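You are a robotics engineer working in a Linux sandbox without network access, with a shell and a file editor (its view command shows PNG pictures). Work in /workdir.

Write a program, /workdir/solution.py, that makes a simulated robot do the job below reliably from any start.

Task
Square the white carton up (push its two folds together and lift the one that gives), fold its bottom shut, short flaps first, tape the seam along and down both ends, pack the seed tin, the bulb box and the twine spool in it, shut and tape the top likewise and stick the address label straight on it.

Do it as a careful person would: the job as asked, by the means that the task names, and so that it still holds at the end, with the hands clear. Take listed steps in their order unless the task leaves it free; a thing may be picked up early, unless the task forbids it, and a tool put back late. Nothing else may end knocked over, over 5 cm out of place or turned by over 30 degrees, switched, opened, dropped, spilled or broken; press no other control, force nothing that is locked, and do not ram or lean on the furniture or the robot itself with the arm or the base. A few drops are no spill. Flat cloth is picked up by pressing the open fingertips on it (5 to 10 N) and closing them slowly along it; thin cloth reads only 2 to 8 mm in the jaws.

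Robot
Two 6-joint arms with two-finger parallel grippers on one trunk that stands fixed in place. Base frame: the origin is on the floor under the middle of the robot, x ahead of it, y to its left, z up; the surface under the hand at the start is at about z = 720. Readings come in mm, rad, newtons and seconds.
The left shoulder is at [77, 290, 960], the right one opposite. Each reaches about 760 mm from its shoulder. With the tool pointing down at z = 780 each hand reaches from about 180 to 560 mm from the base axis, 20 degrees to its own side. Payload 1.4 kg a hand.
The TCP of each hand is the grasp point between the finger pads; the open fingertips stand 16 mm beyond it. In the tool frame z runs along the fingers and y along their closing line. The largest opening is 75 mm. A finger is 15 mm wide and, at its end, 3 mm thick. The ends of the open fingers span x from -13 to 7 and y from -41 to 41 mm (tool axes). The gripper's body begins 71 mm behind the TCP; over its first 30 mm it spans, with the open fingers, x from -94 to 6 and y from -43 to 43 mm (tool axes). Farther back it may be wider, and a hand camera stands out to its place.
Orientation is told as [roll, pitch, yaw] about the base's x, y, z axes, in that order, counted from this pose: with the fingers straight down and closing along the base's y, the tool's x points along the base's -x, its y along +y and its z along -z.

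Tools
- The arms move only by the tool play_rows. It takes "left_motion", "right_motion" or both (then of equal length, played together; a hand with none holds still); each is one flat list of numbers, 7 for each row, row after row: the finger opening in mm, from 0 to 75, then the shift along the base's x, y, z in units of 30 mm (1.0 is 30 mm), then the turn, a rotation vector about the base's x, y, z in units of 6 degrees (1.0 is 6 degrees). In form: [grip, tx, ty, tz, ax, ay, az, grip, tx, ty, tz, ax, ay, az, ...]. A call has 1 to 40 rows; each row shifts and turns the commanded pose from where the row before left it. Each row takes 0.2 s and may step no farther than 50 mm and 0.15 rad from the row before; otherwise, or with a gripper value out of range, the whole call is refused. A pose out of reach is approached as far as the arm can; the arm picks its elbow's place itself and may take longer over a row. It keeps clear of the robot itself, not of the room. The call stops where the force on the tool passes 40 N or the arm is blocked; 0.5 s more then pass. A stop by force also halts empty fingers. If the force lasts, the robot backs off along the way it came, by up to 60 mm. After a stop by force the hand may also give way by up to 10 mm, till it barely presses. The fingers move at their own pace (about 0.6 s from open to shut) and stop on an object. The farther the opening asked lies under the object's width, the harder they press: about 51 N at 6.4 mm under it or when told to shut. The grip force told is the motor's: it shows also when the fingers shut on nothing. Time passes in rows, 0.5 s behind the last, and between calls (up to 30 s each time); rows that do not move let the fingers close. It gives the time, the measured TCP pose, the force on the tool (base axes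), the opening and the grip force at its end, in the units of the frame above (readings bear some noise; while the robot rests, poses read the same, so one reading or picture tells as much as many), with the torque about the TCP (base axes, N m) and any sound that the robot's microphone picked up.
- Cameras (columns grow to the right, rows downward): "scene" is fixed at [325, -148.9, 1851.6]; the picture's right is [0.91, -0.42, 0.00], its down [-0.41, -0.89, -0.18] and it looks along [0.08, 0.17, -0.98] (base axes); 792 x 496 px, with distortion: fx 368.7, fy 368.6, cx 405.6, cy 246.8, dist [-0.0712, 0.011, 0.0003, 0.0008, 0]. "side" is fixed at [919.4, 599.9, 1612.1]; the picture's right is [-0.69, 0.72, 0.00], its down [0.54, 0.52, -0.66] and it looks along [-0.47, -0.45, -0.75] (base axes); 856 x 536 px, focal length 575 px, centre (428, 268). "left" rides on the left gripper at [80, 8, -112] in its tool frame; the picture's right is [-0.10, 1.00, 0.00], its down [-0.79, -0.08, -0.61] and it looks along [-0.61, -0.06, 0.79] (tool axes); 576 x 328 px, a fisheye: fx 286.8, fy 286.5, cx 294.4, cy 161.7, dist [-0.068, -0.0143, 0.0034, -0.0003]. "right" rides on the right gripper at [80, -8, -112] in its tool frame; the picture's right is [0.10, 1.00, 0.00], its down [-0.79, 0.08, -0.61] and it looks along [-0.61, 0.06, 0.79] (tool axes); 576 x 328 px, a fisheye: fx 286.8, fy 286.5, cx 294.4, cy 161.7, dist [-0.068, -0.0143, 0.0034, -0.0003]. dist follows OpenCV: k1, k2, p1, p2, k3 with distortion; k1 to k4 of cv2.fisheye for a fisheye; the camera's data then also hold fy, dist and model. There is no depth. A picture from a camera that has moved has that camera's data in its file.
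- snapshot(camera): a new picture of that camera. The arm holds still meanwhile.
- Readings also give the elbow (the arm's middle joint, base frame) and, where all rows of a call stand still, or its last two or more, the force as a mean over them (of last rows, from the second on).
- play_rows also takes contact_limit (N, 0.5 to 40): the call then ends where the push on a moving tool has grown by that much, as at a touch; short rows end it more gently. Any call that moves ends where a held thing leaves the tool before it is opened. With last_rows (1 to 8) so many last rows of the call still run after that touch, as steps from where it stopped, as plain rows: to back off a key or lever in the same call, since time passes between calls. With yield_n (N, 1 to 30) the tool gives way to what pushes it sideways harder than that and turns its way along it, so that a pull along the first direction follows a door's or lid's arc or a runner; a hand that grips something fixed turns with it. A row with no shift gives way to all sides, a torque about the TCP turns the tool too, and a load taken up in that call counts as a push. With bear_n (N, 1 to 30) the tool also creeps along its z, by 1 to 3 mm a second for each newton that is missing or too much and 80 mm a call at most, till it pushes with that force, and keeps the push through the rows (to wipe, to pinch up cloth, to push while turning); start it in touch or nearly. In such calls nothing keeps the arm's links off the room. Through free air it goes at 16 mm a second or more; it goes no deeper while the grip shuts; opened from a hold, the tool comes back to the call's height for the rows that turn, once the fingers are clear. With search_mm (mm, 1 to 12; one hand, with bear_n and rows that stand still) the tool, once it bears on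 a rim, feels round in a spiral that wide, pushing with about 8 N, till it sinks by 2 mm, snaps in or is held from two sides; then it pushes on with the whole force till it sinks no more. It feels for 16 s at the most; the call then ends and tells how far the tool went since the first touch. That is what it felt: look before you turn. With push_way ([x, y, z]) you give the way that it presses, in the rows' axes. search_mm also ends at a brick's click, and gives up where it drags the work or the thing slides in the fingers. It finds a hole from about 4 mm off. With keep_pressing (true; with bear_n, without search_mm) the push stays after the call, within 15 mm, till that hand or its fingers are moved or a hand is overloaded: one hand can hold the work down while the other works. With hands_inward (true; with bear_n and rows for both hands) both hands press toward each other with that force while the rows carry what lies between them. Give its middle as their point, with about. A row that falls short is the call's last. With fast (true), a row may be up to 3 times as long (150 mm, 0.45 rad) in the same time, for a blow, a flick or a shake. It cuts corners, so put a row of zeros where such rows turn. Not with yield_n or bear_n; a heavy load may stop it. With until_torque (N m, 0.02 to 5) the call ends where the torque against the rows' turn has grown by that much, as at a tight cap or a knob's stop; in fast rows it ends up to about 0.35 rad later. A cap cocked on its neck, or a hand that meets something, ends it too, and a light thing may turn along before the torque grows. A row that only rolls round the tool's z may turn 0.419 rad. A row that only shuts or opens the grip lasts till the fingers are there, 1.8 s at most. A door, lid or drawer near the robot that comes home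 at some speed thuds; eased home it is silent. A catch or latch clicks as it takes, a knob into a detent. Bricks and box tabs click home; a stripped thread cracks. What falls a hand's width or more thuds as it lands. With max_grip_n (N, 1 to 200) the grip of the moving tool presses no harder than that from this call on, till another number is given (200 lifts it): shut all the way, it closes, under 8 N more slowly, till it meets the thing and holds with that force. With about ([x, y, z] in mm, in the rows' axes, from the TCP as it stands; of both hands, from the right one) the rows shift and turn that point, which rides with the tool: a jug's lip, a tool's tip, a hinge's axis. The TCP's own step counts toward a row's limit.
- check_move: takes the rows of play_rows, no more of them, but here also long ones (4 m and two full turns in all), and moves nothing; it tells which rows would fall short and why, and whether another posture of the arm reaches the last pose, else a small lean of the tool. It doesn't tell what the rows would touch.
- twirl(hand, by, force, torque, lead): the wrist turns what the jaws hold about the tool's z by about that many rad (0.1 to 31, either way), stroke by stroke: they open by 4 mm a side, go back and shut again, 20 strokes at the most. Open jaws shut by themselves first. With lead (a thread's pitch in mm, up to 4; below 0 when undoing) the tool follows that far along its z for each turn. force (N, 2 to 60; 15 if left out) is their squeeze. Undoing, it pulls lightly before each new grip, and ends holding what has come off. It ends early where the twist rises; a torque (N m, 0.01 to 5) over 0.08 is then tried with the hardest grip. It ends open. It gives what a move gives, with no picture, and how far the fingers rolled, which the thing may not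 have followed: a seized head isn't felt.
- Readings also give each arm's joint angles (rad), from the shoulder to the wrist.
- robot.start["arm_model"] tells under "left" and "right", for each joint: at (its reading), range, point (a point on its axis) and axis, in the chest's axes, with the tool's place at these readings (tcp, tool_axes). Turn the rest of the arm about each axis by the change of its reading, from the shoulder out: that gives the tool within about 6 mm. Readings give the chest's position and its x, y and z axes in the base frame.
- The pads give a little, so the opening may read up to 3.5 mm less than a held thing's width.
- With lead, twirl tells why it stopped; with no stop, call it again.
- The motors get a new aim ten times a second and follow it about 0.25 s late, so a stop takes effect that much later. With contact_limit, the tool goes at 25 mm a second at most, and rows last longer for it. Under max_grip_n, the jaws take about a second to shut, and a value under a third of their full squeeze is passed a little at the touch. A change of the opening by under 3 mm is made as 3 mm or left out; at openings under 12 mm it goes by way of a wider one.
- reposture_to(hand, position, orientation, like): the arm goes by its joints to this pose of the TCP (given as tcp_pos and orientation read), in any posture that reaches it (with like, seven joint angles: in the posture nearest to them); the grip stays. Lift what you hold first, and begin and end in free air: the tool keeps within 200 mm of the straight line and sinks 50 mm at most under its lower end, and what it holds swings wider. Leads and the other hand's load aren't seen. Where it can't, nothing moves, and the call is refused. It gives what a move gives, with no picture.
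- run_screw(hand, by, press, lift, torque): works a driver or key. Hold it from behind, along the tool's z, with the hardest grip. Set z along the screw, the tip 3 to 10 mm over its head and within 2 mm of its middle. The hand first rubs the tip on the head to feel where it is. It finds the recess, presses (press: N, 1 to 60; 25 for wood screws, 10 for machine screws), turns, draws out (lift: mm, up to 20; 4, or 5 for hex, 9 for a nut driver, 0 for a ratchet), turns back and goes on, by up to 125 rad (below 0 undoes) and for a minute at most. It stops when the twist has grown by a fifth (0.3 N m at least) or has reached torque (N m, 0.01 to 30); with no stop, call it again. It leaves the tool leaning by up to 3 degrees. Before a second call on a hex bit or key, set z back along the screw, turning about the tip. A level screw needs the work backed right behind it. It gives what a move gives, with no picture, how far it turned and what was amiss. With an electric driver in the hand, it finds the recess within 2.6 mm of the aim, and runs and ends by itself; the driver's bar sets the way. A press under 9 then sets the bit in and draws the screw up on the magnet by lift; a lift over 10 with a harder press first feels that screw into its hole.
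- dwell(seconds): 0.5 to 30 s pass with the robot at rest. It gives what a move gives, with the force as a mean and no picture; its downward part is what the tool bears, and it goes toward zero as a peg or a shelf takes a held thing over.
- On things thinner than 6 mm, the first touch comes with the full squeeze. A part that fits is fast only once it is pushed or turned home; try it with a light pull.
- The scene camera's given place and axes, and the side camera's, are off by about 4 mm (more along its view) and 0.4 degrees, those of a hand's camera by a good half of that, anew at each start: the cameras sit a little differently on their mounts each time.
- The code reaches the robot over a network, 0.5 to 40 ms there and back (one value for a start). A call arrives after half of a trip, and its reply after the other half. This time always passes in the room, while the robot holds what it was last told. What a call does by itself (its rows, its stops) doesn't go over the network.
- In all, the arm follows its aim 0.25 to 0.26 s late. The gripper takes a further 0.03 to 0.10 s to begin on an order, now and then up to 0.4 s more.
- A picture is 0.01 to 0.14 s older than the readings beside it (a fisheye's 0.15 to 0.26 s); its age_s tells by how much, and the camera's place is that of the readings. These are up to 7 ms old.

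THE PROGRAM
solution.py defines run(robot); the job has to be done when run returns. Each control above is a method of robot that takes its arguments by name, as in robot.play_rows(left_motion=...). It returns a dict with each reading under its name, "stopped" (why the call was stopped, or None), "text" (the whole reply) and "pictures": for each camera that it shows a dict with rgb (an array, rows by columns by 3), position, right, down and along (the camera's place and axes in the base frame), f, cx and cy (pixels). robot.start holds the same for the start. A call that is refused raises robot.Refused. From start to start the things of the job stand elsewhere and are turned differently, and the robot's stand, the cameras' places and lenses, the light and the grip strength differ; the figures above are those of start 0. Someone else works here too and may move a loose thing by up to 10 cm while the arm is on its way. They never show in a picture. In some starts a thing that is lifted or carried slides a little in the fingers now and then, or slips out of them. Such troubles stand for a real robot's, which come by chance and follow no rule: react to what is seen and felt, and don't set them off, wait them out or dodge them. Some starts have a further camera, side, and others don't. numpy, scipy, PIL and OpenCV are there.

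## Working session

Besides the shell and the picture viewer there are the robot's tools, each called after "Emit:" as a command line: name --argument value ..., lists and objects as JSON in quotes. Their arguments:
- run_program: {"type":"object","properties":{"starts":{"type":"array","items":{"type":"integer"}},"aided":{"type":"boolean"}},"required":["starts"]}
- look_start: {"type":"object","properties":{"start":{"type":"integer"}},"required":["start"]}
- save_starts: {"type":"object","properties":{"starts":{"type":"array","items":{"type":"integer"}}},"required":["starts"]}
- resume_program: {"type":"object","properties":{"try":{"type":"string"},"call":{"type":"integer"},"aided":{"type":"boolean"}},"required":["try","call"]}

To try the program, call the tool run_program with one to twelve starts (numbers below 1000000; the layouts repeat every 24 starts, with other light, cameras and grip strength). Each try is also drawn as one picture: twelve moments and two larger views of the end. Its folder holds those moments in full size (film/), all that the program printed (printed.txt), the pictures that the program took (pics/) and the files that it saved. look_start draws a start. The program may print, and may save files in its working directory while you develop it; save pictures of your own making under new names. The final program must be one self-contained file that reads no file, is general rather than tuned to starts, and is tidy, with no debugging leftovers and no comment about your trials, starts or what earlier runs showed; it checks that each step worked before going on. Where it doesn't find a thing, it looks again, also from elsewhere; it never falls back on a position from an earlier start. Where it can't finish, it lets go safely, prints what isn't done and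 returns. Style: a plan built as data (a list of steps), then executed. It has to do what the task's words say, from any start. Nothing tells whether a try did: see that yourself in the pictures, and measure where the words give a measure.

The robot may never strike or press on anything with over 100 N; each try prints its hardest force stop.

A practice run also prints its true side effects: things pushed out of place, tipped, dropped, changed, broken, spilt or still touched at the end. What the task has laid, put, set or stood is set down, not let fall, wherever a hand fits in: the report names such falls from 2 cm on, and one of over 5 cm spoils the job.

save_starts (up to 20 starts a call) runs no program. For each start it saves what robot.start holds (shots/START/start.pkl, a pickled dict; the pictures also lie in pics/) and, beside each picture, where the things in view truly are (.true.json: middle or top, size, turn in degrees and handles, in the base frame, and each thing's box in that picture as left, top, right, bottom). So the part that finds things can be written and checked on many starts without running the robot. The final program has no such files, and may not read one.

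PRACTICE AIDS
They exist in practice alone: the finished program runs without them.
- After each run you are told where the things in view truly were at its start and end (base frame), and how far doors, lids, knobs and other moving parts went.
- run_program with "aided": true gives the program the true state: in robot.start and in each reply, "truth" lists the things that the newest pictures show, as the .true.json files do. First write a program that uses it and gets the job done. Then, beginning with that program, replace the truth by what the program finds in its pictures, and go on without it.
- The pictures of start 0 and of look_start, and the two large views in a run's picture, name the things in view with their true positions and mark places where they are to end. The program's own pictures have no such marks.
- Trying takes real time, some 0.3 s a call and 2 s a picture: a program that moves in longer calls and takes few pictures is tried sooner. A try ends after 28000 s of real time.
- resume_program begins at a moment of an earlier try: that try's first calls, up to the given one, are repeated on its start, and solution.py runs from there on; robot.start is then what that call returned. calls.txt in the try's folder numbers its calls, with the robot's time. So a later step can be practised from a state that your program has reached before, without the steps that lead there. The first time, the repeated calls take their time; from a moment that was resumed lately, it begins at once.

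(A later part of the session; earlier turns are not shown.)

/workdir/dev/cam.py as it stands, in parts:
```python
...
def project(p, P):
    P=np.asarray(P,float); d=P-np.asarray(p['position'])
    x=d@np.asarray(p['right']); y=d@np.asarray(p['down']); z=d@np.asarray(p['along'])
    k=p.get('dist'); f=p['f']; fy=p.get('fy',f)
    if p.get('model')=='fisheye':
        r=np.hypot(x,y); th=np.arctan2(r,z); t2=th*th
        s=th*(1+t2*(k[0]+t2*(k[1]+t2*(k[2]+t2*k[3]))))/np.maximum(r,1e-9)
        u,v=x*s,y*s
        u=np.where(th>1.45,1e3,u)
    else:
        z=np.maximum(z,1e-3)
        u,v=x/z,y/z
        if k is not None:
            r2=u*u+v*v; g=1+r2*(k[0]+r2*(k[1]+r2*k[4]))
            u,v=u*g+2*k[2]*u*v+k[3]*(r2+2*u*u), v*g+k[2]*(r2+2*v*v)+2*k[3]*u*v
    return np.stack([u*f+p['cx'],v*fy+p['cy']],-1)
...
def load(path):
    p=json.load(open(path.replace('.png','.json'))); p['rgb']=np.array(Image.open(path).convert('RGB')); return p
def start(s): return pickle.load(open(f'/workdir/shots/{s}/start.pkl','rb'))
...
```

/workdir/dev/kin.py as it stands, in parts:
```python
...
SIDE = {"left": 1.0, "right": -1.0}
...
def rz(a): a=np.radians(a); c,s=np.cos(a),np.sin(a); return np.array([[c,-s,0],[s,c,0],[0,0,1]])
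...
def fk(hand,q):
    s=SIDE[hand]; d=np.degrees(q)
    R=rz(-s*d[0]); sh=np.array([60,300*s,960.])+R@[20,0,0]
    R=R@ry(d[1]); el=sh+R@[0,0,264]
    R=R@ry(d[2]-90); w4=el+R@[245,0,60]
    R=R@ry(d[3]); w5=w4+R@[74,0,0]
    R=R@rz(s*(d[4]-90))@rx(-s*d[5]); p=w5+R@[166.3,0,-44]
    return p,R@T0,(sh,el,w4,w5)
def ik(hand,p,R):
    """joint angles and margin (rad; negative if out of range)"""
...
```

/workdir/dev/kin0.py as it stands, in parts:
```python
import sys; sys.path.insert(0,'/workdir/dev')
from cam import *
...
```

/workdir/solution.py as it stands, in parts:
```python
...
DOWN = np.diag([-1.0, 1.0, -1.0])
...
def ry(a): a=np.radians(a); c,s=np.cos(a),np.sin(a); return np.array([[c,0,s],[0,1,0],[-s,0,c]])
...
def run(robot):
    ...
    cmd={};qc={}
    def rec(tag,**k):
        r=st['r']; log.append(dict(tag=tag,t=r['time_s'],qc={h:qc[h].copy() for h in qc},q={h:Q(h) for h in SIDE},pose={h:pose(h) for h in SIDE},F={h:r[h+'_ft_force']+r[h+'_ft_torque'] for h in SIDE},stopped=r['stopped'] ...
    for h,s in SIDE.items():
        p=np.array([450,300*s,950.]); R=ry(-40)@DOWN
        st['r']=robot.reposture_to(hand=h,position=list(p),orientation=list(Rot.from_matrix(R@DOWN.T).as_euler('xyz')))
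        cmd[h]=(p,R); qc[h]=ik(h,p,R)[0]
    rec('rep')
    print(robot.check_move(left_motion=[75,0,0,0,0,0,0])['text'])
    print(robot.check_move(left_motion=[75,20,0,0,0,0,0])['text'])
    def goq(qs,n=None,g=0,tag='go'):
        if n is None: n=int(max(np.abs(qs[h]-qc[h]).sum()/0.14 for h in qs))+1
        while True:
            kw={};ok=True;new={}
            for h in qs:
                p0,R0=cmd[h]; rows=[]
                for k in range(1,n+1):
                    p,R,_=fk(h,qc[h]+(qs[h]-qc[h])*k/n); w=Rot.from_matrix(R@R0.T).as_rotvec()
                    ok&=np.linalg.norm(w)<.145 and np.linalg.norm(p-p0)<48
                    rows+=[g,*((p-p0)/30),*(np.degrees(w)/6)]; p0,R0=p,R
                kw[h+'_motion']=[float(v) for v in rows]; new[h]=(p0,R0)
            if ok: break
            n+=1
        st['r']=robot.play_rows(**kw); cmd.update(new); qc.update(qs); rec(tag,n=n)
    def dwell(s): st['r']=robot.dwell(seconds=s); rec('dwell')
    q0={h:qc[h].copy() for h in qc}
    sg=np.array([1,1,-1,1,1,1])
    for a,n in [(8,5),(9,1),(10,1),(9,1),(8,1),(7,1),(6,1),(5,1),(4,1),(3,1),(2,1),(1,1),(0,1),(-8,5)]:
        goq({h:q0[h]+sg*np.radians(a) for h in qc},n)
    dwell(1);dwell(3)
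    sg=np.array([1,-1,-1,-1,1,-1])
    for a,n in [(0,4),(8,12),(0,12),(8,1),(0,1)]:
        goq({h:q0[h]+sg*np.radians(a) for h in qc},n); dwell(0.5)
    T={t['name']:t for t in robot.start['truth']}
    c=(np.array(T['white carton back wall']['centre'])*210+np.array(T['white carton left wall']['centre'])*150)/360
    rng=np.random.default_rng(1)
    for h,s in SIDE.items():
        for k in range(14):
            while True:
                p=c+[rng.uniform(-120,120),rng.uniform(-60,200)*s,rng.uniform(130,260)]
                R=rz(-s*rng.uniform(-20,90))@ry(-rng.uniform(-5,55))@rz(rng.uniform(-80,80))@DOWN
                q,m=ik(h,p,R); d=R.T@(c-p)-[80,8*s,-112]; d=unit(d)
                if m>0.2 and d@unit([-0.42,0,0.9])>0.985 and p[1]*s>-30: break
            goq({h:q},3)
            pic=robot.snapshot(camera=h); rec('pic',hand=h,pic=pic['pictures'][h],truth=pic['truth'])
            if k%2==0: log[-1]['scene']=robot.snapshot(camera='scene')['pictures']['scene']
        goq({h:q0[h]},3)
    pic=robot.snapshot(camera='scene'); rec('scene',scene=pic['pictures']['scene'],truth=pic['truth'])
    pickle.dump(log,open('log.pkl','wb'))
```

Emit:
run_program --starts '[0,9,14]' --aided true

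```text
start 0: the program ran to its end; ended at 101 s after 103 calls; force stops 0; side effects: none; picture: runs/005_start0/film.png
truly, at the start (base frame, mm): white carton middle [476.0, 57.0, 722.0], turned -87.0 degrees; seed tin middle [485.0, -249.0, 734.0], turned 23.0 degrees; white carton inside top [432.0, 54.0, 798.0], turned -87.0 degrees; bulb box middle [499.0, -374.0, 740.0], turned 75.0 degrees; twine spool middle [468.0, 494.0, 740.0], turned 86.0 degrees; address label middle [682.0, -255.0, 795.0], turned -96.0 degrees; white carton back bottom flap middle [395.0, -98.0, 731.0], turned to 0.0 degrees (shut 90.0, open 0.0); white carton back wall middle [484.0, -93.0, 731.0], turned to 178.0 degrees (shut 90.0, open 0.0); white carton left bottom flap middle [390.0, 82.0, 728.0], turned to 0.0 degrees (shut 90.0, open 0.0); white carton front bottom flap middle [388.0, 52.0, 722.0], turned to 0.0 degrees (shut 90.0, open 0.0); white carton back top flap middle [572.0, -89.0, 731.0], turned to 0.0 degrees (shut 90.0, open 0.0); white carton left wall middle [475.0, 87.0, 728.0], turned to 2.0 degrees (shut 90.0, open 0.0); white carton left top flap middle [560.0, 91.0, 728.0], turned to 0.0 degrees (shut 90.0, open 0.0); white carton front top flap middle [565.0, 61.0, 722.0], turned to 0.0 degrees (shut 90.0, open 0.0); label feeder middle [708.0, -258.0, 757.0], turned -96.0 degrees; red tape gun middle [597.0, 334.0, 749.0], turned 7.0 degrees
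truly, at the end (base frame, mm): white carton middle [476.0, 57.0, 722.0], turned -87.0 degrees; seed tin middle [485.0, -249.0, 734.0], turned 23.0 degrees; white carton inside top [432.0, 54.0, 798.0], turned -87.0 degrees; bulb box middle [499.0, -374.0, 740.0], turned 75.0 degrees; twine spool middle [468.0, 494.0, 740.0], turned 86.0 degrees; address label middle [682.0, -255.0, 795.0], turned -96.0 degrees; red tape gun middle [597.0, 334.0, 749.0], turned 7.0 degrees; white carton right bottom flap middle [400.0, -127.0, 724.0], turned to -0.0 degrees (shut 90.0, open 0.0); white carton right wall middle [485.0, -123.0, 724.0], turned to 2.0 degrees (shut 90.0, open 0.0); white carton back bottom flap middle [395.0, -98.0, 731.0], turned to 0.0 degrees (shut 90.0, open 0.0); white carton back wall middle [484.0, -93.0, 731.0], turned to 178.0 degrees (shut 90.0, open 0.0); white carton left wall middle [475.0, 87.0, 728.0], turned to 2.0 degrees (shut 90.0, open 0.0); white carton left bottom flap middle [390.0, 82.0, 728.0], turned to 0.0 degrees (shut 90.0, open 0.0); white carton right top flap middle [570.0, -119.0, 724.0], turned to -0.0 degrees (shut 90.0, open 0.0); white carton left top flap middle [560.0, 91.0, 728.0], turned to 0.0 degrees (shut 90.0, open 0.0); white carton back top flap middle [572.0, -89.0, 731.0], turned to 0.0 degrees (shut 90.0, open 0.0)
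truly, parts that move: white carton back bottom flap turns from 90 (shut) to 0 (open) degrees: 0 at the start, 0 to 0 on the way, 0 at the end; white carton back wall turns from 90 (shut) to 0 (open) degrees: 178 at the start, 178 to 178 on the way, 178 at the end; white carton left bottom flap turns from 90 (shut) to 0 (open) degrees: 0 at the start, 0 to 0 on the way, 0 at the end; white carton front bottom flap turns from 90 (shut) to 0 (open) degrees: 0 at the start, 0 to 0 on the way, 0 at the end; white carton back top flap turns from 90 (shut) to 0 (open) degrees: 0 at the start, 0 to 0 on the way, 0 at the end; white carton left wall turns from 90 (shut) to 0 (open) degrees: 2 at the start, 2 to 2 on the way, 2 at the end; white carton left top flap turns from 90 (shut) to 0 (open) degrees: 0 at the start, 0 to 0 on the way, 0 at the end; white carton front top flap turns from 90 (shut) to 0 (open) degrees: 0 at the start, 0 to 0 on the way, 0 at the end
every row is in reach
left hand would fall short: row 1 (row 1: the arm is stretched; short by 376.0 mm and 0.0 rad; no clear posture reaches the last pose from here)

start 9: the program crashed; ended at 36 s after 30 calls; force stops 0; side effects: none; picture: runs/005_start9/film.png
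truly, at the start (base frame, mm): white carton middle [463.0, 48.0, 722.0], turned -80.0 degrees; seed tin middle [467.0, -377.0, 734.0], turned -94.0 degrees; white carton inside top [419.0, 40.0, 798.0], turned -80.0 degrees; bulb box middle [556.0, -482.0, 740.0], turned -179.0 degrees; twine spool middle [499.0, 547.0, 740.0], turned 79.0 degrees; address label middle [635.0, -251.0, 795.0], turned -99.0 degrees; red tape gun middle [598.0, 292.0, 749.0], turned 7.0 degrees
truly, at the end (base frame, mm): white carton middle [463.0, 48.0, 722.0], turned -80.0 degrees; seed tin middle [467.0, -377.0, 734.0], turned -94.0 degrees; white carton inside top [419.0, 40.0, 798.0], turned -80.0 degrees; bulb box middle [556.0, -482.0, 740.0], turned -179.0 degrees; twine spool middle [499.0, 547.0, 740.0], turned 79.0 degrees; address label middle [635.0, -251.0, 795.0], turned -99.0 degrees; red tape gun middle [598.0, 292.0, 749.0], turned 7.0 degrees; white carton right bottom flap middle [410.0, -144.0, 724.0], turned to -0.0 degrees (shut 90.0, open 0.0); white carton right wall middle [494.0, -130.0, 724.0], turned to 2.0 degrees (shut 90.0, open 0.0); label feeder middle [660.0, -255.0, 757.0], turned -99.0 degrees; white carton back bottom flap middle [401.0, -115.0, 731.0], turned to 0.0 degrees (shut 90.0, open 0.0); white carton back wall middle [489.0, -100.0, 731.0], turned to 178.0 degrees (shut 90.0, open 0.0); white carton left wall middle [458.0, 78.0, 728.0], turned to 2.0 degrees (shut 90.0, open 0.0); white carton left top flap middle [542.0, 92.0, 728.0], turned to 0.0 degrees (shut 90.0, open 0.0); white carton back top flap middle [577.0, -85.0, 731.0], turned to 0.0 degrees (shut 90.0, open 0.0); white carton left bottom flap middle [374.0, 63.0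, 728.0], turned to 0.0 degrees (shut 90.0, open 0.0)
truly, parts that move: white carton left wall turns from 90 (shut) to 0 (open) degrees: 2 at the start, 2 to 2 on the way, 2 at the end; white carton left top flap turns from 90 (shut) to 0 (open) degrees: 0 at the start, 0 to 0 on the way, 0 at the end; white carton left bottom flap turns from 90 (shut) to 0 (open) degrees: 0 at the start, 0 to 0 on the way, 0 at the end; white carton front top flap turns from 90 (shut) to 0 (open) degrees: 0 at the start, 0 to 0 on the way, 0 at the end; white carton front bottom flap turns from 90 (shut) to 0 (open) degrees: 0 at the start, 0 to 0 on the way, 0 at the end; white carton right bottom flap turns from 90 (shut) to 0 (open) degrees: -0 at the start, -0 to -0 on the way, -0 at the end; white carton right wall turns from 90 (shut) to 0 (open) degrees: 2 at the start, 2 to 2 on the way, 2 at the end; white carton back bottom flap turns from 90 (shut) to 0 (open) degrees: 0 at the start, 0 to 0 on the way, 0 at the end
every row is in reach
left hand would fall short: row 1 (row 1: the arm is stretched; short by 375.0 mm and 0.0 rad; no clear posture reaches the last pose from here)
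Traceback (most recent call last):
  File "solution.py", line 80, in run
    c=(np.array(T['white carton back wall']['centre'])*210+np.array(T['white carton left wall']['centre'])*150)/360
                ~^^^^^^^^^^^^^^^^^^^^^^^^^^
KeyError: 'white carton back wall'

start 14: the program crashed; ended at 35 s after 30 calls; force stops 0; side effects: none; picture: runs/005_start14/film.png
truly, at the start (base frame, mm): white carton middle [491.0, 154.0, 722.0], turned -73.0 degrees; seed tin middle [431.0, -195.0, 734.0], turned -176.0 degrees; white carton inside top [449.0, 141.0, 798.0], turned -73.0 degrees; bulb box middle [476.0, -299.0, 740.0], turned 103.0 degrees; twine spool middle [468.0, 534.0, 740.0], turned 74.0 degrees; address label middle [591.0, -242.0, 795.0], turned -105.0 degrees; red tape gun middle [577.0, 402.0, 749.0], turned 6.0 degrees; label feeder middle [617.0, -248.0, 757.0], turned -105.0 degrees
truly, at the end (base frame, mm): white carton middle [491.0, 154.0, 722.0], turned -73.0 degrees; seed tin middle [431.0, -195.0, 734.0], turned -176.0 degrees; white carton inside top [449.0, 141.0, 798.0], turned -73.0 degrees; bulb box middle [476.0, -299.0, 740.0], turned 103.0 degrees; twine spool middle [468.0, 534.0, 740.0], turned 74.0 degrees; address label middle [591.0, -242.0, 795.0], turned -105.0 degrees; label feeder middle [617.0, -248.0, 757.0], turned -105.0 degrees; white carton left wall middle [483.0, 183.0, 728.0], turned to 2.0 degrees (shut 90.0, open 0.0); white carton left top flap middle [564.0, 207.0, 728.0], turned to 0.0 degrees (shut 90.0, open 0.0); white carton left bottom flap middle [401.0, 159.0, 728.0], turned to 0.0 degrees (shut 90.0, open 0.0); red tape gun middle [577.0, 402.0, 749.0], turned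 6.0 degrees; white carton front top flap middle [576.0, 180.0, 722.0], turned to 0.0 degrees (shut 90.0, open 0.0); white carton front bottom flap middle [406.0, 129.0, 722.0], turned to 0.0 degrees (shut 90.0, open 0.0); white carton right bottom flap middle [462.0, -43.0, 724.0], turned to -0.0 degrees (shut 90.0, open 0.0); white carton back bottom flap middle [449.0, -15.0, 731.0], turned to 0.0 degrees (shut 90.0, open 0.0); white carton right wall middle [543.0, -19.0, 724.0], turned to 2.0 degrees (shut 90.0, open 0.0)
truly, parts that move: white carton left wall turns from 90 (shut) to 0 (open) degrees: 2 at the start, 2 to 2 on the way, 2 at the end; white carton left bottom flap turns from 90 (shut) to 0 (open) degrees: 0 at the start, 0 to 0 on the way, 0 at the end; white carton left top flap turns from 90 (shut) to 0 (open) degrees: 0 at the start, 0 to 0 on the way, 0 at the end; white carton front bottom flap turns from 90 (shut) to 0 (open) degrees: 0 at the start, 0 to 0 on the way, 0 at the end; white carton front top flap turns from 90 (shut) to 0 (open) degrees: 0 at the start, 0 to 0 on the way, 0 at the end; white carton back wall turns from 90 (shut) to 0 (open) degrees: 178 at the start, 178 to 178 on the way, 178 at the end; white carton back bottom flap turns from 90 (shut) to 0 (open) degrees: 0 at the start, 0 to 0 on the way, 0 at the end; white carton back top flap turns from 90 (shut) to 0 (open) degrees: 0 at the start, 0 to 0 on the way, 0 at the end
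every row is in reach
left hand would fall short: row 1 (row 1: the arm is stretched; short by 377.0 mm and 0.0 rad; no clear posture reaches the last pose from here)
Traceback (most recent call last):
  File "solution.py", line 80, in run
    c=(np.array(T['white carton back wall']['centre'])*210+np.array(T['white carton left wall']['centre'])*150)/360
                ~^^^^^^^^^^^^^^^^^^^^^^^^^^
KeyError: 'white carton back wall'
```

```bash
cd /workdir; ls runs
```

```text
003_start0
004_start0
005_start0
005_start14
005_start9
```

```bash
cd /workdir; python3 - <<'EOF'
import sys; sys.path.insert(0,'dev')
from cam import *
np.set_printoptions(precision=1,suppress=True,linewidth=200,floatmode='fixed',sign=' ')
L=pickle.load(open('runs/005_start0/log.pkl','rb'))
for e in L[:27]:
    print(e['tag'][:2],e.get('n',''),e['t'],round(np.degrees(e['qc']['left'][0]-L[0]['qc']['left'][0])),np.degrees(e['q']['left']-e['qc']['left']),np.degrees(e['q']['right']-e['qc']['right']))
sys.path.insert(0,'dev'); from kin import *
# stiffness: J^T F vs error
for h in SIDE:
    A=[];B=[]
    for e in L:
        q=e['q'][h]; p,R,_=fk(h,q); J=[]
        for j in range(6):
            d=np.zeros(6); d[j]=1e-5; p2,R2,_=fk(h,q+d); J.append(np.r_[(p2-p)/1e-2,Rot.from_matrix(R2@R.T).as_rotvec()/1e-5])
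        A.append(np.array(J)@e['F'][h]); B.append(q-e['qc'][h])
    A=np.array(A);B=np.array(B)
    print(h,[(round(np.polyfit(B[:,j],A[:,j],1)[0],1),round(np.corrcoef(B[:,j],A[:,j])[0,1],2)) for j in range(6)])
ims=[e['pic']['rgb'] for e in L if 'pic' in e][::3][:9]
Image.fromarray(np.vstack([np.hstack(ims[i:i+3]) for i in (0,3,6)])).resize((1296,738)).save('v/a.png')
for t in L[-1]['truth']:
    if 'pivot' in t: print(t['name'][13:],t['centre'],t['pivot'],t['axis'])
EOF
```

```text
re  2.2 0 [-0.1  1.5 -0.9  1.4  0.8  0.8] [ 0.0  0.9 -0.9  3.9  0.3  2.2]
go 5 3.8 8 [-0.3 -1.4  1.5 -1.5 -1.2 -1.1] [-0.4 -1.3  1.8 -1.8 -0.9 -1.1]
go 1 4.5 9 [-0.4 -1.5  1.7 -1.6 -1.2 -0.9] [-0.4 -1.1  1.4 -1.6 -0.8 -1.2]
go 1 5.3 10 [-0.3 -1.5  1.8 -1.7 -1.1 -1.2] [-0.5 -0.9  1.2 -1.4 -0.7 -1.1]
go 1 6.0 9 [ 0.3 -0.5  0.7 -0.6 -0.1 -0.0] [ 0.2  0.0  0.2 -0.3  0.3 -0.1]
go 1 6.8 8 [ 0.4  0.4 -0.4  0.5  0.8  0.8] [ 0.4  0.9 -0.8  0.6  0.9  0.8]
go 1 7.5 7 [ 0.4  1.4 -0.9  1.3  1.3  1.1] [ 0.5  1.6 -0.8  1.3  1.0  1.2]
go 1 8.3 6 [ 0.4  2.0 -1.3  1.8  1.2  1.1] [ 0.4  1.5 -0.8  1.3  1.0  1.1]
go 1 9.0 5 [ 0.4  1.9 -1.4  1.9  1.3  0.9] [ 0.7  1.6 -1.0  1.4  1.2  1.3]
go 1 9.7 4 [ 0.5  1.9 -1.3  1.8  1.5  1.2] [ 0.7  1.8 -1.2  1.6  1.4  1.2]
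go 1 10.4 3 [ 0.4  1.8 -1.1  1.7  1.4  1.1] [ 0.6  1.6 -1.1  1.7  1.2  1.3]
go 1 11.1 2 [ 0.4  1.9 -1.2  1.7  1.1  1.1] [ 0.5  1.7 -1.3  1.8  1.0  1.0]
go 1 11.8 1 [ 0.5  1.7 -0.9  1.5  1.3  1.0] [ 0.6  1.6 -1.1  1.5  1.3  1.2]
go 1 12.5 0 [ 0.5  1.8 -1.1  1.5  1.2  1.1] [ 0.7  1.4 -0.9  1.5  1.1  1.0]
go 5 14.1 -8 [ 0.4  1.5 -0.8  1.5  1.4  1.2] [ 0.7  1.2 -1.3  2.0  1.5  1.2]
dw  15.6 -8 [ 0.3  1.4 -0.7  1.1  1.1  0.8] [ 0.6  1.0 -0.8  1.5  1.0  0.8]
dw  19.1 -8 [ 0.3  1.4 -0.6  1.1  1.1  0.8] [ 0.6  0.9 -0.7  1.4  1.0  0.8]
go 4 20.4 0 [-0.2 -1.2  1.7 -2.0 -1.2 -1.2] [-0.3 -1.3  1.6 -1.6 -1.0 -1.2]
dw  21.4 0 [-0.1 -1.2  1.6 -1.4 -0.7 -0.8] [-0.3 -1.2  1.4 -1.0 -0.5 -0.8]
go 12 24.3 8 [-0.5  1.3  1.5  1.7 -1.3  1.1] [-0.5  1.5  1.2  1.5 -0.9  1.1]
dw  25.3 8 [-0.5  1.3  1.3  1.7 -1.2  1.0] [-0.5  1.5  1.1  1.5 -0.9  1.0]
go 12 28.2 0 [ 0.6 -1.0 -1.3 -1.1  1.3 -0.7] [ 0.7 -1.2 -0.9 -1.2  1.0 -0.9]
dw  29.2 0 [ 0.6 -1.0 -1.3 -0.9  1.2 -0.5] [ 0.6 -1.2 -0.9 -1.2  0.9 -0.7]
go 4 30.5 8 [-0.4  1.0  1.2  1.4 -1.4  1.3] [-0.3  0.7  1.4  1.3 -1.2  1.5]
dw  31.5 8 [-0.3  1.0  1.2  1.4 -0.7  0.9] [-0.2  0.7  1.4  1.2 -0.6  1.0]
go 4 32.8 0 [ 0.8 -1.0 -0.5 -1.8  1.9 -1.0] [ 0.1 -0.8 -0.8 -1.3  1.2 -1.5]
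dw  33.8 0 [ 0.8 -1.0 -0.5 -1.8  1.4 -0.6] [ 0.1 -0.7 -0.8 -1.1  0.8 -1.1]
left [(np.float64(24.3), np.float64(0.47)), (np.float64(-14.1), np.float64(-0.51)), (np.float64(89.0), np.float64(0.91)), (np.float64(-40.0), np.float64(-0.85)), (np.float64(-1.4), np.float64(-0.3)), (np.float64(3.1), np.float64(0.6))]
right [(np.float64(26.7), np.float64(0.55)), (np.float64(-9.7), np.float64(-0.3)), (np.float64(80.7), np.float64(0.94)), (np.float64(-16.1), np.float64(-0.43)), (np.float64(-2.9), np.float64(-0.5)), (np.float64(0.7), np.float64(0.15))]
right bottom flap [400.0, -127.0, 724.0] [439.0, -126.0, 724.0] [-0.05, 1.0, -0.03]
right wall [485.0, -123.0, 724.0] [482.0, -48.0, 723.0] [-1.0, -0.05, 0.0]
back bottom flap [395.0, -98.0, 731.0] [433.0, -96.0, 731.0] [0.05, -1.0, 0.0]
back wall [484.0, -93.0, 731.0] [489.0, -198.0, 729.0] [-1.0, -0.05, 0.0]
left wall [475.0, 87.0, 728.0] [479.0, 12.0, 729.0] [-1.0, -0.05, 0.0]
left bottom flap [390.0, 82.0, 728.0] [428.0, 84.0, 728.0] [0.05, -1.0, 0.03]
right top flap [570.0, -119.0, 724.0] [532.0, -121.0, 724.0] [0.05, -1.0, 0.03]
left top flap [560.0, 91.0, 728.0] [522.0, 89.0, 728.0] [-0.05, 1.0, -0.03]
back top flap [572.0, -89.0, 731.0] [534.0, -91.0, 731.0] [-0.05, 1.0, 0.0]
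```

View /workdir/v/a.png

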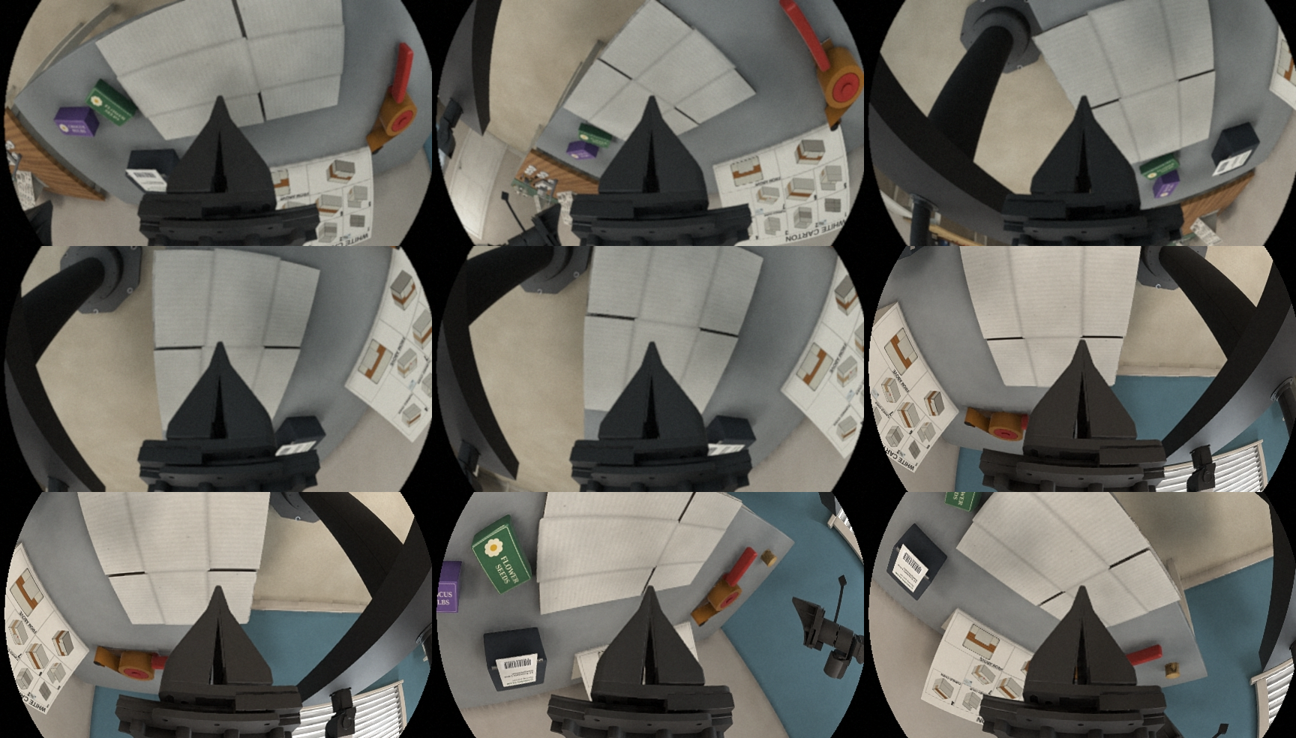

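```bash
cd /workdir
cat > dev/pnp.py <<'EOF'
import sys; sys.path.insert(0,'/workdir/dev')
from cam import *
from kin import *
from scipy.optimize import least_squares
from scipy import ndimage as ndi
np.set_printoptions(precision=1,suppress=True,linewidth=200,floatmode='fixed',sign=' ')
def flat_model(d=np.zeros(8)):
    zt=lambda a: np.where(a>-31,12.5,7+(a+180)/150*5)
    S=[]
    def seg(p,q,n,kind):
        k=int(np.hypot(q[0]-p[0],q[1]-p[1])/6)
        for t in (np.arange(k)+.5)/k:
            a,b=np.array(p)*(1-t)+np.array(q)*t; S.append([a,b,zt(a),n[0],n[1],0,kind])
    for s in (1,-1):
        seg((-175,s*122.5),(-38,s*122.5),(0,s),0); seg((-26,s*126.5),(176,s*126.5),(0,s),1)
        seg((-176,s*54),(-176,s*120),(-1,0),2); seg((179,s*54),(179,s*124),(1,0),3)
        seg((-34,s*54),(-34,s*120),(1,0),4); seg((-29,s*54),(-29,s*120),(-1,0),5)
    seg((-180,-45),(-180,45),(-1,0),6); seg((180,-45),(180,45),(1,0),7)
    S=np.array(S); return S[:,:3]+S[:,3:6]*d[S[:,6].astype(int)][:,None],S[:,3:6],S[:,6].astype(int)
def moved(p,x):
    R=Rot.from_rotvec(np.radians(x[3:6])).as_matrix(); q=dict(p); q['position']=p['position']+x[:3]
    for k in ('right','down','along'): q[k]=R@p[k]
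    return q
def edges(g,p,P,N,w,mask):
    uv=project(p,P); T=np.cross(N,[0,0,1.]); t=project(p,P+T)-uv; n=np.stack([t[:,1],-t[:,0]],1); n/=np.linalg.norm(n,axis=1)[:,None]+1e-9
    n*=np.sign(((project(p,P+N)-uv)*n).sum(1))[:,None]
    s=np.arange(-w,w+.01,.25); pts=uv[:,None]+n[:,None]*s[None,:,None]
    v=ndi.map_coordinates(g,[pts[...,1],pts[...,0]],order=1,cval=np.nan); m=ndi.map_coordinates(mask,[pts[...,1],pts[...,0]],order=0,cval=0)
    dv=-(v[:,4:]-v[:,:-4]); dv=np.nan_to_num(dv)*m[:,2:-2]; k=dv.argmax(1); i=np.arange(len(k))
    ok=(dv[i,k]>4)&(k>0)&(k<dv.shape[1]-1)&(m[:,len(s)//2]>0)
    return pts[i,k+2],n,ok
def solve(p,P,N,K,mask):
    g=cv2.GaussianBlur(p['rgb'].astype(np.float32).mean(2),(0,0),0.8); x=np.zeros(6)
    for w in (40,30,20,12,8,5,3,2.5):
        e,n,ok=edges(g,moved(p,x),P,N,w,mask)
        f=lambda x:np.r_[((project(moved(p,x),P[ok])-e[ok])*n[ok]).sum(1),x[:3]*w/200]
        r=least_squares(f,x,loss='cauchy',f_scale=w/6); x=r.x
    return x,r,(e,n,ok)
def carton_frame(T):
    A=[];B=[]
    for t in T:
        n=t['name'][13:]
        if 'pivot' not in t: continue
        a={'back':75,'left':-105,'fron':-75,'righ':105}[n[:4]]; b=0 if 'wall' in n else (1 if 'top' in n else -1)*(88.7 if n[0] in 'bf' else 85.2)
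        A.append(a+1j*b);B.append(t['centre'][0]+1j*t['centre'][1])
    A=np.array(A);B=np.array(B); r=((B-B.mean())*np.conj(A-A.mean())).sum(); r/=abs(r); c=B.mean()-r*A.mean()
    return np.array([c.real,c.imag,720]),rz(np.degrees(np.angle(r)))
def analyse(path,d=np.zeros(8),show=True):
    L=pickle.load(open(path,'rb')); c,Rc=carton_frame(L[-1]['truth']); P,N,K=flat_model(d); P=P@Rc.T+c; N=N@Rc.T
    out=[];res=[[] for _ in range(8)]
    for h in SIDE:
        E=[e for e in L if e.get('hand')==h]
        mx=np.percentile([e['pic']['rgb'].mean(2) for e in E],80,axis=0); mask=ndi.binary_erosion(mx>85,iterations=4).astype(np.uint8)
        for e in E:
            p=e['pic']; x,r,(ee,n,ok)=solve(p,P,N,K,mask); pt,Rt=e['pose'][h]; R=Rot.from_rotvec(np.radians(x[3:])).as_matrix()
            dt=p['position']+x[:3]+R@(pt-p['position'])-pt
            sc=((project(moved(p,x),P+N)-project(moved(p,x),P))*n).sum(1)
            for k in range(8): res[k]+=list((-r.fun[:-3]/sc[ok])[K[ok]==k])
            if show: print(h[0],np.degrees(e['q'][h]).round().astype(int),'dTCP',dt,'rot(tool)',Rt.T@x[3:],ok.sum(),np.median(abs(r.fun)).round(2))
            out.append(dict(h=h,q=e['q'][h],qc=e['qc'][h],dt=dt,w=x[3:],pose=(pt,Rt),n=ok.sum(),med=np.median(abs(r.fun)),cam=moved(p,x)))
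    print('dims',np.array([np.median(r) for r in res]))
    return out,(c,Rc)
if __name__=='__main__':
    out,(c,Rc)=analyse(sys.argv[1]); pickle.dump(out,open(sys.argv[1].replace('log','pnp'),'wb'))
    U,V=np.meshgrid(np.arange(-200,200,.5),np.arange(150,-150,-.5)); P=np.stack([U,V,0*U+12],-1)@Rc.T+c; ims=[]
    for o in out:
        uv=project(o['cam'],P).astype(np.float32); im=cv2.remap(o['cam']['rgb'],uv[...,0],uv[...,1],cv2.INTER_CUBIC).astype(float); ims.append(im)
    Image.fromarray(np.hstack([np.percentile(ims[:14],70,axis=0),np.percentile(ims[14:],70,axis=0)]).astype(np.uint8)).save('/workdir/v/a.png')
EOF
python3 dev/pnp.py runs/005_start0/log.pkl
```

```text
l [ 44  39  69  57  95  39] dTCP [ 7.7 21.8 -8.4] rot(tool) [-1.9  2.4  4.8] 166 0.31
l [ 21  26  96  41  74 -94] dTCP [  1.4   7.3 -18.6] rot(tool) [ 5.5 -0.0 -2.5] 136 0.22
l [ 30  33  83  48  77  33] dTCP [  2.4  23.2 -10.5] rot(tool) [-2.1  3.2  7.0] 176 0.26
l [ 16  10 107  47  72 -25] dTCP [ -3.2   0.2 -14.8] rot(tool) [ 0.8  4.6 -3.1] 194 0.22
l [ 35  28  83  50  83  11] dTCP [ 2.8 32.0 -9.1] rot(tool) [ 0.4  3.5  6.6] 173 0.25
l [ 27  34  75  60  74 -90] dTCP [ 0.9 14.3 -8.7] rot(tool) [ 4.3  0.4 -2.6] 136 0.24
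l [ 28  18 105  46  83 -68] dTCP [ 6.4  8.8 -7.1] rot(tool) [ 5.6  0.7  5.1] 152 0.37
l [ 17  18 107  32  61 -96] dTCP [  0.8   8.7 -19.3] rot(tool) [ 5.6  0.9 -2.0] 129 0.2
l [ 37  25  73  63  80  27] dTCP [  4.1  24.7 -16.3] rot(tool) [-1.1  3.2  7.1] 182 0.25
l [ 39  26  92  48  99 -38] dTCP [-1.8 13.7 -5.5] rot(tool) [ 2.9  3.3 -0.8] 179 0.21
l [  25   32   81   52   77 -102] dTCP [  2.0  12.3 -15.2] rot(tool) [ 4.6  0.1 -1.6] 140 0.19
l [ 34  32  74  65  87 -40] dTCP [13.0 19.3 -7.3] rot(tool) [ 3.8  2.2  7.7] 161 0.25
l [ 41  41  64  67  95 -25] dTCP [ 9.3 26.7 -0.6] rot(tool) [ 3.5  3.2  5.0] 157 0.24
l [ 38  30  85  52  91  37] dTCP [ -2.5  21.5 -11.9] rot(tool) [-3.5  3.6  5.0] 178 0.27
r [  47   40   67   61  104   41] dTCP [  7.5 -12.8  -2.8] rot(tool) [-2.1  2.1  2.6] 143 0.27
r [ 27  34  74  68  82 -68] dTCP [-8.3  0.3 -4.4] rot(tool) [-3.0 -1.5  7.4] 156 0.24
r [ 29  49  60  63  87  60] dTCP [-0.1 -6.0  5.1] rot(tool) [ 0.7  4.7 -0.5] 136 0.26
r [ 41  33  83  59  94 -42] dTCP [-8.2 -8.7 -9.4] rot(tool) [-4.9 -0.5  7.7] 130 0.19
r [ 31  32  82  58  80 -59] dTCP [-7.6 -6.3 -3.5] rot(tool) [-3.3 -1.2  4.4] 154 0.26
r [ 38  11 126  21  91 -67] dTCP [-6.3 -7.8 -5.5] rot(tool) [-7.6 -3.1  5.4] 133 0.25
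r [ 38  11 109  34  94 -56] dTCP [ -2.0  -3.4 -17.1] rot(tool) [-3.2 -2.6  0.4] 147 0.24
r [  10   21  106   34   59    0] dTCP [-5.7  0.0  4.6] rot(tool) [-2.2  1.4  0.2] 152 0.26
r [ 22  12 112  35  69 -45] dTCP [-5.6 -3.0 -1.4] rot(tool) [-4.0 -1.7  7.5] 154 0.23
r [ 38  28  89  47  98 -16] dTCP [-4.1 -8.3 -6.3] rot(tool) [-6.3 -0.6  1.0] 140 0.14
r [ 35  16 102  41  91 -16] dTCP [-6.1 -5.7 -8.9] rot(tool) [-3.5  3.5  2.8] 157 0.2
r [ 38  40  74  50  91   6] dTCP [ -1.9 -12.5   5.4] rot(tool) [-3.4  0.1 -0.9] 150 0.25
r [  46   26   95   39  102   54] dTCP [ -2.4 -10.8 -10.7] rot(tool) [ 0.6  5.7 -1.0] 191 0.26
r [ 21  10 108  42  80 -75] dTCP [-9.6  1.4 -8.5] rot(tool) [-2.8 -2.0  7.9] 166 0.25
dims [-0.0  0.0  0.4 -1.4  0.0 -0.4 -0.3  0.4]
```

View /workdir/v/a.png

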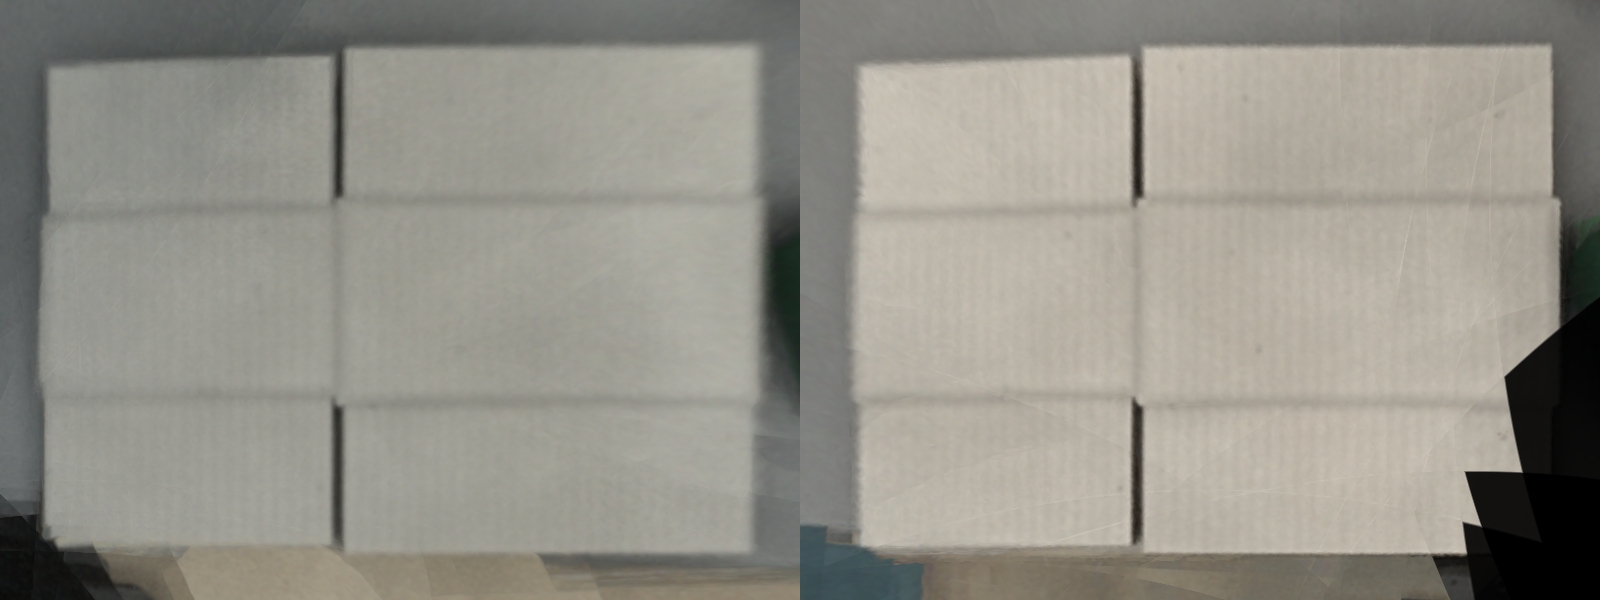

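```bash
cd /workdir; python3 - <<'EOF'
import sys; sys.path.insert(0,'dev')
from pnp import *
O=pickle.load(open('runs/005_start0/pnp.pkl','rb'))
f=lambda v,w=5,p=1:' '.join(f'{x:{w}.{p}f}' for x in v)
for o in O:
    h=o['h']; p,R=o['pose']; q0=ik(h,p,R)[0]; q1=ik(h,p+o['dt'],Rot.from_rotvec(np.radians(o['w'])).as_matrix()@R)[0]
    print(h[0],f(np.degrees(q0),4,0),'| dq',f(np.degrees(q1-q0)),'| lag',f(np.degrees(q0-o['qc'])), '| g tool',f(R.T@[0,0,-1],5,2))
EOF
```

```text
l   44   39   70   57   95   39 | dq  -2.3   1.6  -1.1   2.3  -0.3  -6.7 | lag   0.4  -1.2   1.6  -2.3  -1.3  -1.3 | g tool  0.25  0.08  0.97
l   21   26   96   41   74  -94 | dq  -0.9   5.7  -5.8   6.0   0.1  -0.0 | lag   0.2   2.0  -0.8   1.6   1.4   2.8 | g tool  0.25 -0.31  0.92
l   30   33   83   48   77   33 | dq  -2.0   2.5  -2.4   4.3  -0.1  -9.9 | lag  -0.4  -1.9   1.6  -1.5  -1.2  -2.7 | g tool  0.11  0.33  0.94
l   16   10  107   47   72  -25 | dq   0.5   4.3  -2.2   2.5   1.2   2.1 | lag   0.7   1.5  -1.1   1.6   1.6   3.4 | g tool  0.38  0.16  0.91
l   35   28   83   50   83   11 | dq  -3.5   0.3   1.0   2.6  -1.8 -10.4 | lag   0.0  -1.1   0.8  -1.7  -2.1  -2.9 | g tool  0.30  0.17  0.94
l   27   34   75   60   74  -90 | dq  -1.6   3.9  -5.1   6.0   0.2  -0.2 | lag   0.4  -1.4   1.2  -1.5   1.3   2.8 | g tool  0.27 -0.19  0.95
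l   29   18  105   46   83  -68 | dq  -2.0   4.8  -5.4   6.6  -1.4  -7.9 | lag  -0.6   1.9  -0.5   2.3  -1.7  -2.5 | g tool  0.19 -0.14  0.97
l   16   18  107   32   61  -96 | dq  -0.6   5.2  -5.0   6.4   1.4  -1.6 | lag   0.2  -1.1  -1.1   1.7   2.1   2.2 | g tool  0.40 -0.44  0.81
l   38   25   73   63   80   27 | dq  -2.4   1.1   1.4   1.4  -0.8 -10.1 | lag  -0.2  -1.7   1.6  -2.2  -1.3  -2.6 | g tool  0.21  0.29  0.93
l   39   26   92   48   99  -38 | dq  -1.6   2.1  -2.2   4.3  -0.6  -0.1 | lag  -0.5  -0.4  -0.9   1.5  -1.5   2.4 | g tool  0.09 -0.26  0.96
l   25   32   82   52   77 -102 | dq  -1.2   4.3  -4.4   5.0   0.8  -0.6 | lag   0.3  -1.7   1.6  -1.9   1.9   3.0 | g tool  0.16 -0.29  0.94
l   34   32   74   65   87  -40 | dq  -3.0   3.8  -4.5   5.0  -1.5 -10.9 | lag  -0.4  -1.2   1.3  -1.6  -1.5  -2.7 | g tool  0.15 -0.07  0.99
l   40   41   64   66   95  -25 | dq  -3.5   2.2  -3.4   5.5  -1.8  -8.2 | lag  -0.2  -1.2   1.1  -1.5  -1.8  -2.0 | g tool  0.09 -0.14  0.99
l   38   29   85   52   91   38 | dq  -1.4   2.3  -1.1   3.7   0.6  -6.2 | lag   0.5   1.8  -0.4   1.0   1.1  -1.3 | g tool  0.20  0.12  0.97
r   47   40   67   61  104   41 | dq  -3.1  -1.4   3.0  -2.0  -3.7  -0.4 | lag   0.1  -1.8   2.2  -2.8  -1.8  -1.9 | g tool  0.32  0.03  0.95
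r   27   34   74   68   82  -68 | dq  -0.8   1.7  -1.9   2.3  -2.7   6.3 | lag   0.5   1.7  -0.4  -1.4   1.4   3.0 | g tool  0.16  0.03  0.99
r   29   49   60   63   87   60 | dq  -1.8   3.4  -6.6   6.5  -3.8  -2.6 | lag  -0.7  -1.6   1.5   1.2  -1.0  -2.8 | g tool  0.01 -0.14  0.99
r   41   33   83   59   94  -42 | dq  -2.5   1.1   0.1   1.5  -4.3   5.3 | lag  -0.4   2.0  -1.1   1.4  -0.9   2.3 | g tool  0.03  0.11  0.99
r   31   32   82   58   80  -59 | dq  -1.6   0.8  -0.5   2.3  -3.0   2.4 | lag   0.2  -1.1   1.5   0.2   1.3   1.3 | g tool  0.22  0.04  0.97
r   38   11  126   21   91  -67 | dq  -3.9   2.5  -4.5   7.9  -7.2   1.5 | lag  -0.3   1.9  -1.0   3.8  -1.3   1.5 | g tool  0.14  0.36  0.92
r   38   11  109   34   94  -55 | dq  -2.1   0.9   2.0  -1.7  -4.8  -1.5 | lag  -0.7   1.3   0.8  -2.8  -1.1  -1.9 | g tool  0.20  0.40  0.89
r   10   21  106   34   59    0 | dq  -0.6   0.2  -1.0   2.8  -2.4  -1.4 | lag   0.3  -1.2   1.0   0.2   1.6  -2.1 | g tool  0.33 -0.48  0.81
r   22   12  112   35   69  -45 | dq  -2.7   1.6  -1.4   2.6  -5.0   4.0 | lag  -0.5   1.5  -0.8  -0.1  -1.2   2.1 | g tool  0.49  0.02  0.87
r   38   28   89   47   98  -16 | dq  -3.2  -0.6   1.6   0.1  -7.1  -2.0 | lag  -0.2  -1.4   1.5  -2.1  -2.2  -2.2 | g tool  0.23  0.20  0.95
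r   35   16  102   41   91  -16 | dq  -1.6   2.5  -2.0   3.9  -3.0   1.2 | lag   0.5   1.4  -1.0   1.8   1.5   1.3 | g tool  0.34  0.12  0.93
r   38   40   74   50   91    6 | dq  -2.3  -2.6   3.1  -0.7  -4.1  -3.1 | lag  -0.2  -0.8   1.2  -2.3  -1.1  -2.8 | g tool  0.28 -0.01  0.96
r   46   26   95   38  102   54 | dq  -2.6   2.0  -1.2   2.7  -5.0  -2.8 | lag  -0.2   2.1  -1.2   1.9  -1.1  -2.5 | g tool  0.36 -0.17  0.92
r   21   10  108   42   80  -75 | dq  -0.9   1.3  -0.6   1.5  -3.1   6.6 | lag   0.7   1.6  -1.1  -1.1   1.4   2.9 | g tool  0.24  0.29  0.93
```

```bash
cd /workdir; python3 - <<'EOF'
s=open('solution.py').read()
i=s.index("    sg=np.array([1,1,-1,1,1,1])"); j=s.index("    rng=np.random")
s=s[:i]+'''    T={t['name']:t for t in robot.start['truth']}['white carton inside']
    c=np.array(T['top'])+rz(T['yaw'])@[75,44,-68]
'''+s[j:]
s=s.replace("            goq({h:q},3)\n","            goq({h:q},3); time.sleep(0.7); dwell(0.5)\n").replace("range(14)","range(24)")
s=s.replace("    print(robot.check_move","    #")
s=s.replace("p=c+[rng.uniform(-120,120),rng.uniform(-60,200)*s,rng.uniform(130,260)]","p=c+[rng.uniform(-150,150),rng.uniform(-100,250)*s,rng.uniform(60,240)]")
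s=s.replace("R=rz(-s*rng.uniform(-20,90))@ry(-rng.uniform(-5,55))@rz(rng.uniform(-80,80))@DOWN","R=rz(-s*rng.uniform(-60,130))@ry(-tl)@rz(rng.uniform(-180,180))@DOWN")
s=s.replace("            while True:\n                p=c","            tl=rng.uniform(5,55)\n            while True:\n                p=c").replace(">0.985",">0.95")
s=s.replace("if k%2==0:","if k%4==0:")
open('solution.py','w').write(s)
EOF
tail -22 solution.py
```

```text
            if ok: break
            n+=1
        st['r']=robot.play_rows(**kw); cmd.update(new); qc.update(qs); rec(tag,n=n)
    def dwell(s): st['r']=robot.dwell(seconds=s); rec('dwell')
    q0={h:qc[h].copy() for h in qc}
    T={t['name']:t for t in robot.start['truth']}['white carton inside']
    c=np.array(T['top'])+rz(T['yaw'])@[75,44,-68]
    rng=np.random.default_rng(1)
    for h,s in SIDE.items():
        for k in range(24):
            tl=rng.uniform(5,55)
            while True:
                p=c+[rng.uniform(-150,150),rng.uniform(-100,250)*s,rng.uniform(60,240)]
                R=rz(-s*rng.uniform(-60,130))@ry(-tl)@rz(rng.uniform(-180,180))@DOWN
                q,m=ik(h,p,R); d=R.T@(c-p)-[80,8*s,-112]; d=unit(d)
                if m>0.2 and d@unit([-0.42,0,0.9])>0.95 and p[1]*s>-30: break
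            goq({h:q},3); time.sleep(0.7); dwell(0.5)
            pic=robot.snapshot(camera=h); rec('pic',hand=h,pic=pic['pictures'][h],truth=pic['truth'])
            if k%4==0: log[-1]['scene']=robot.snapshot(camera='scene')['pictures']['scene']
        goq({h:q0[h]},3)
    pic=robot.snapshot(camera='scene'); rec('scene',scene=pic['pictures']['scene'],truth=pic['truth'])
    pickle.dump(log,open('log.pkl','wb'))
```

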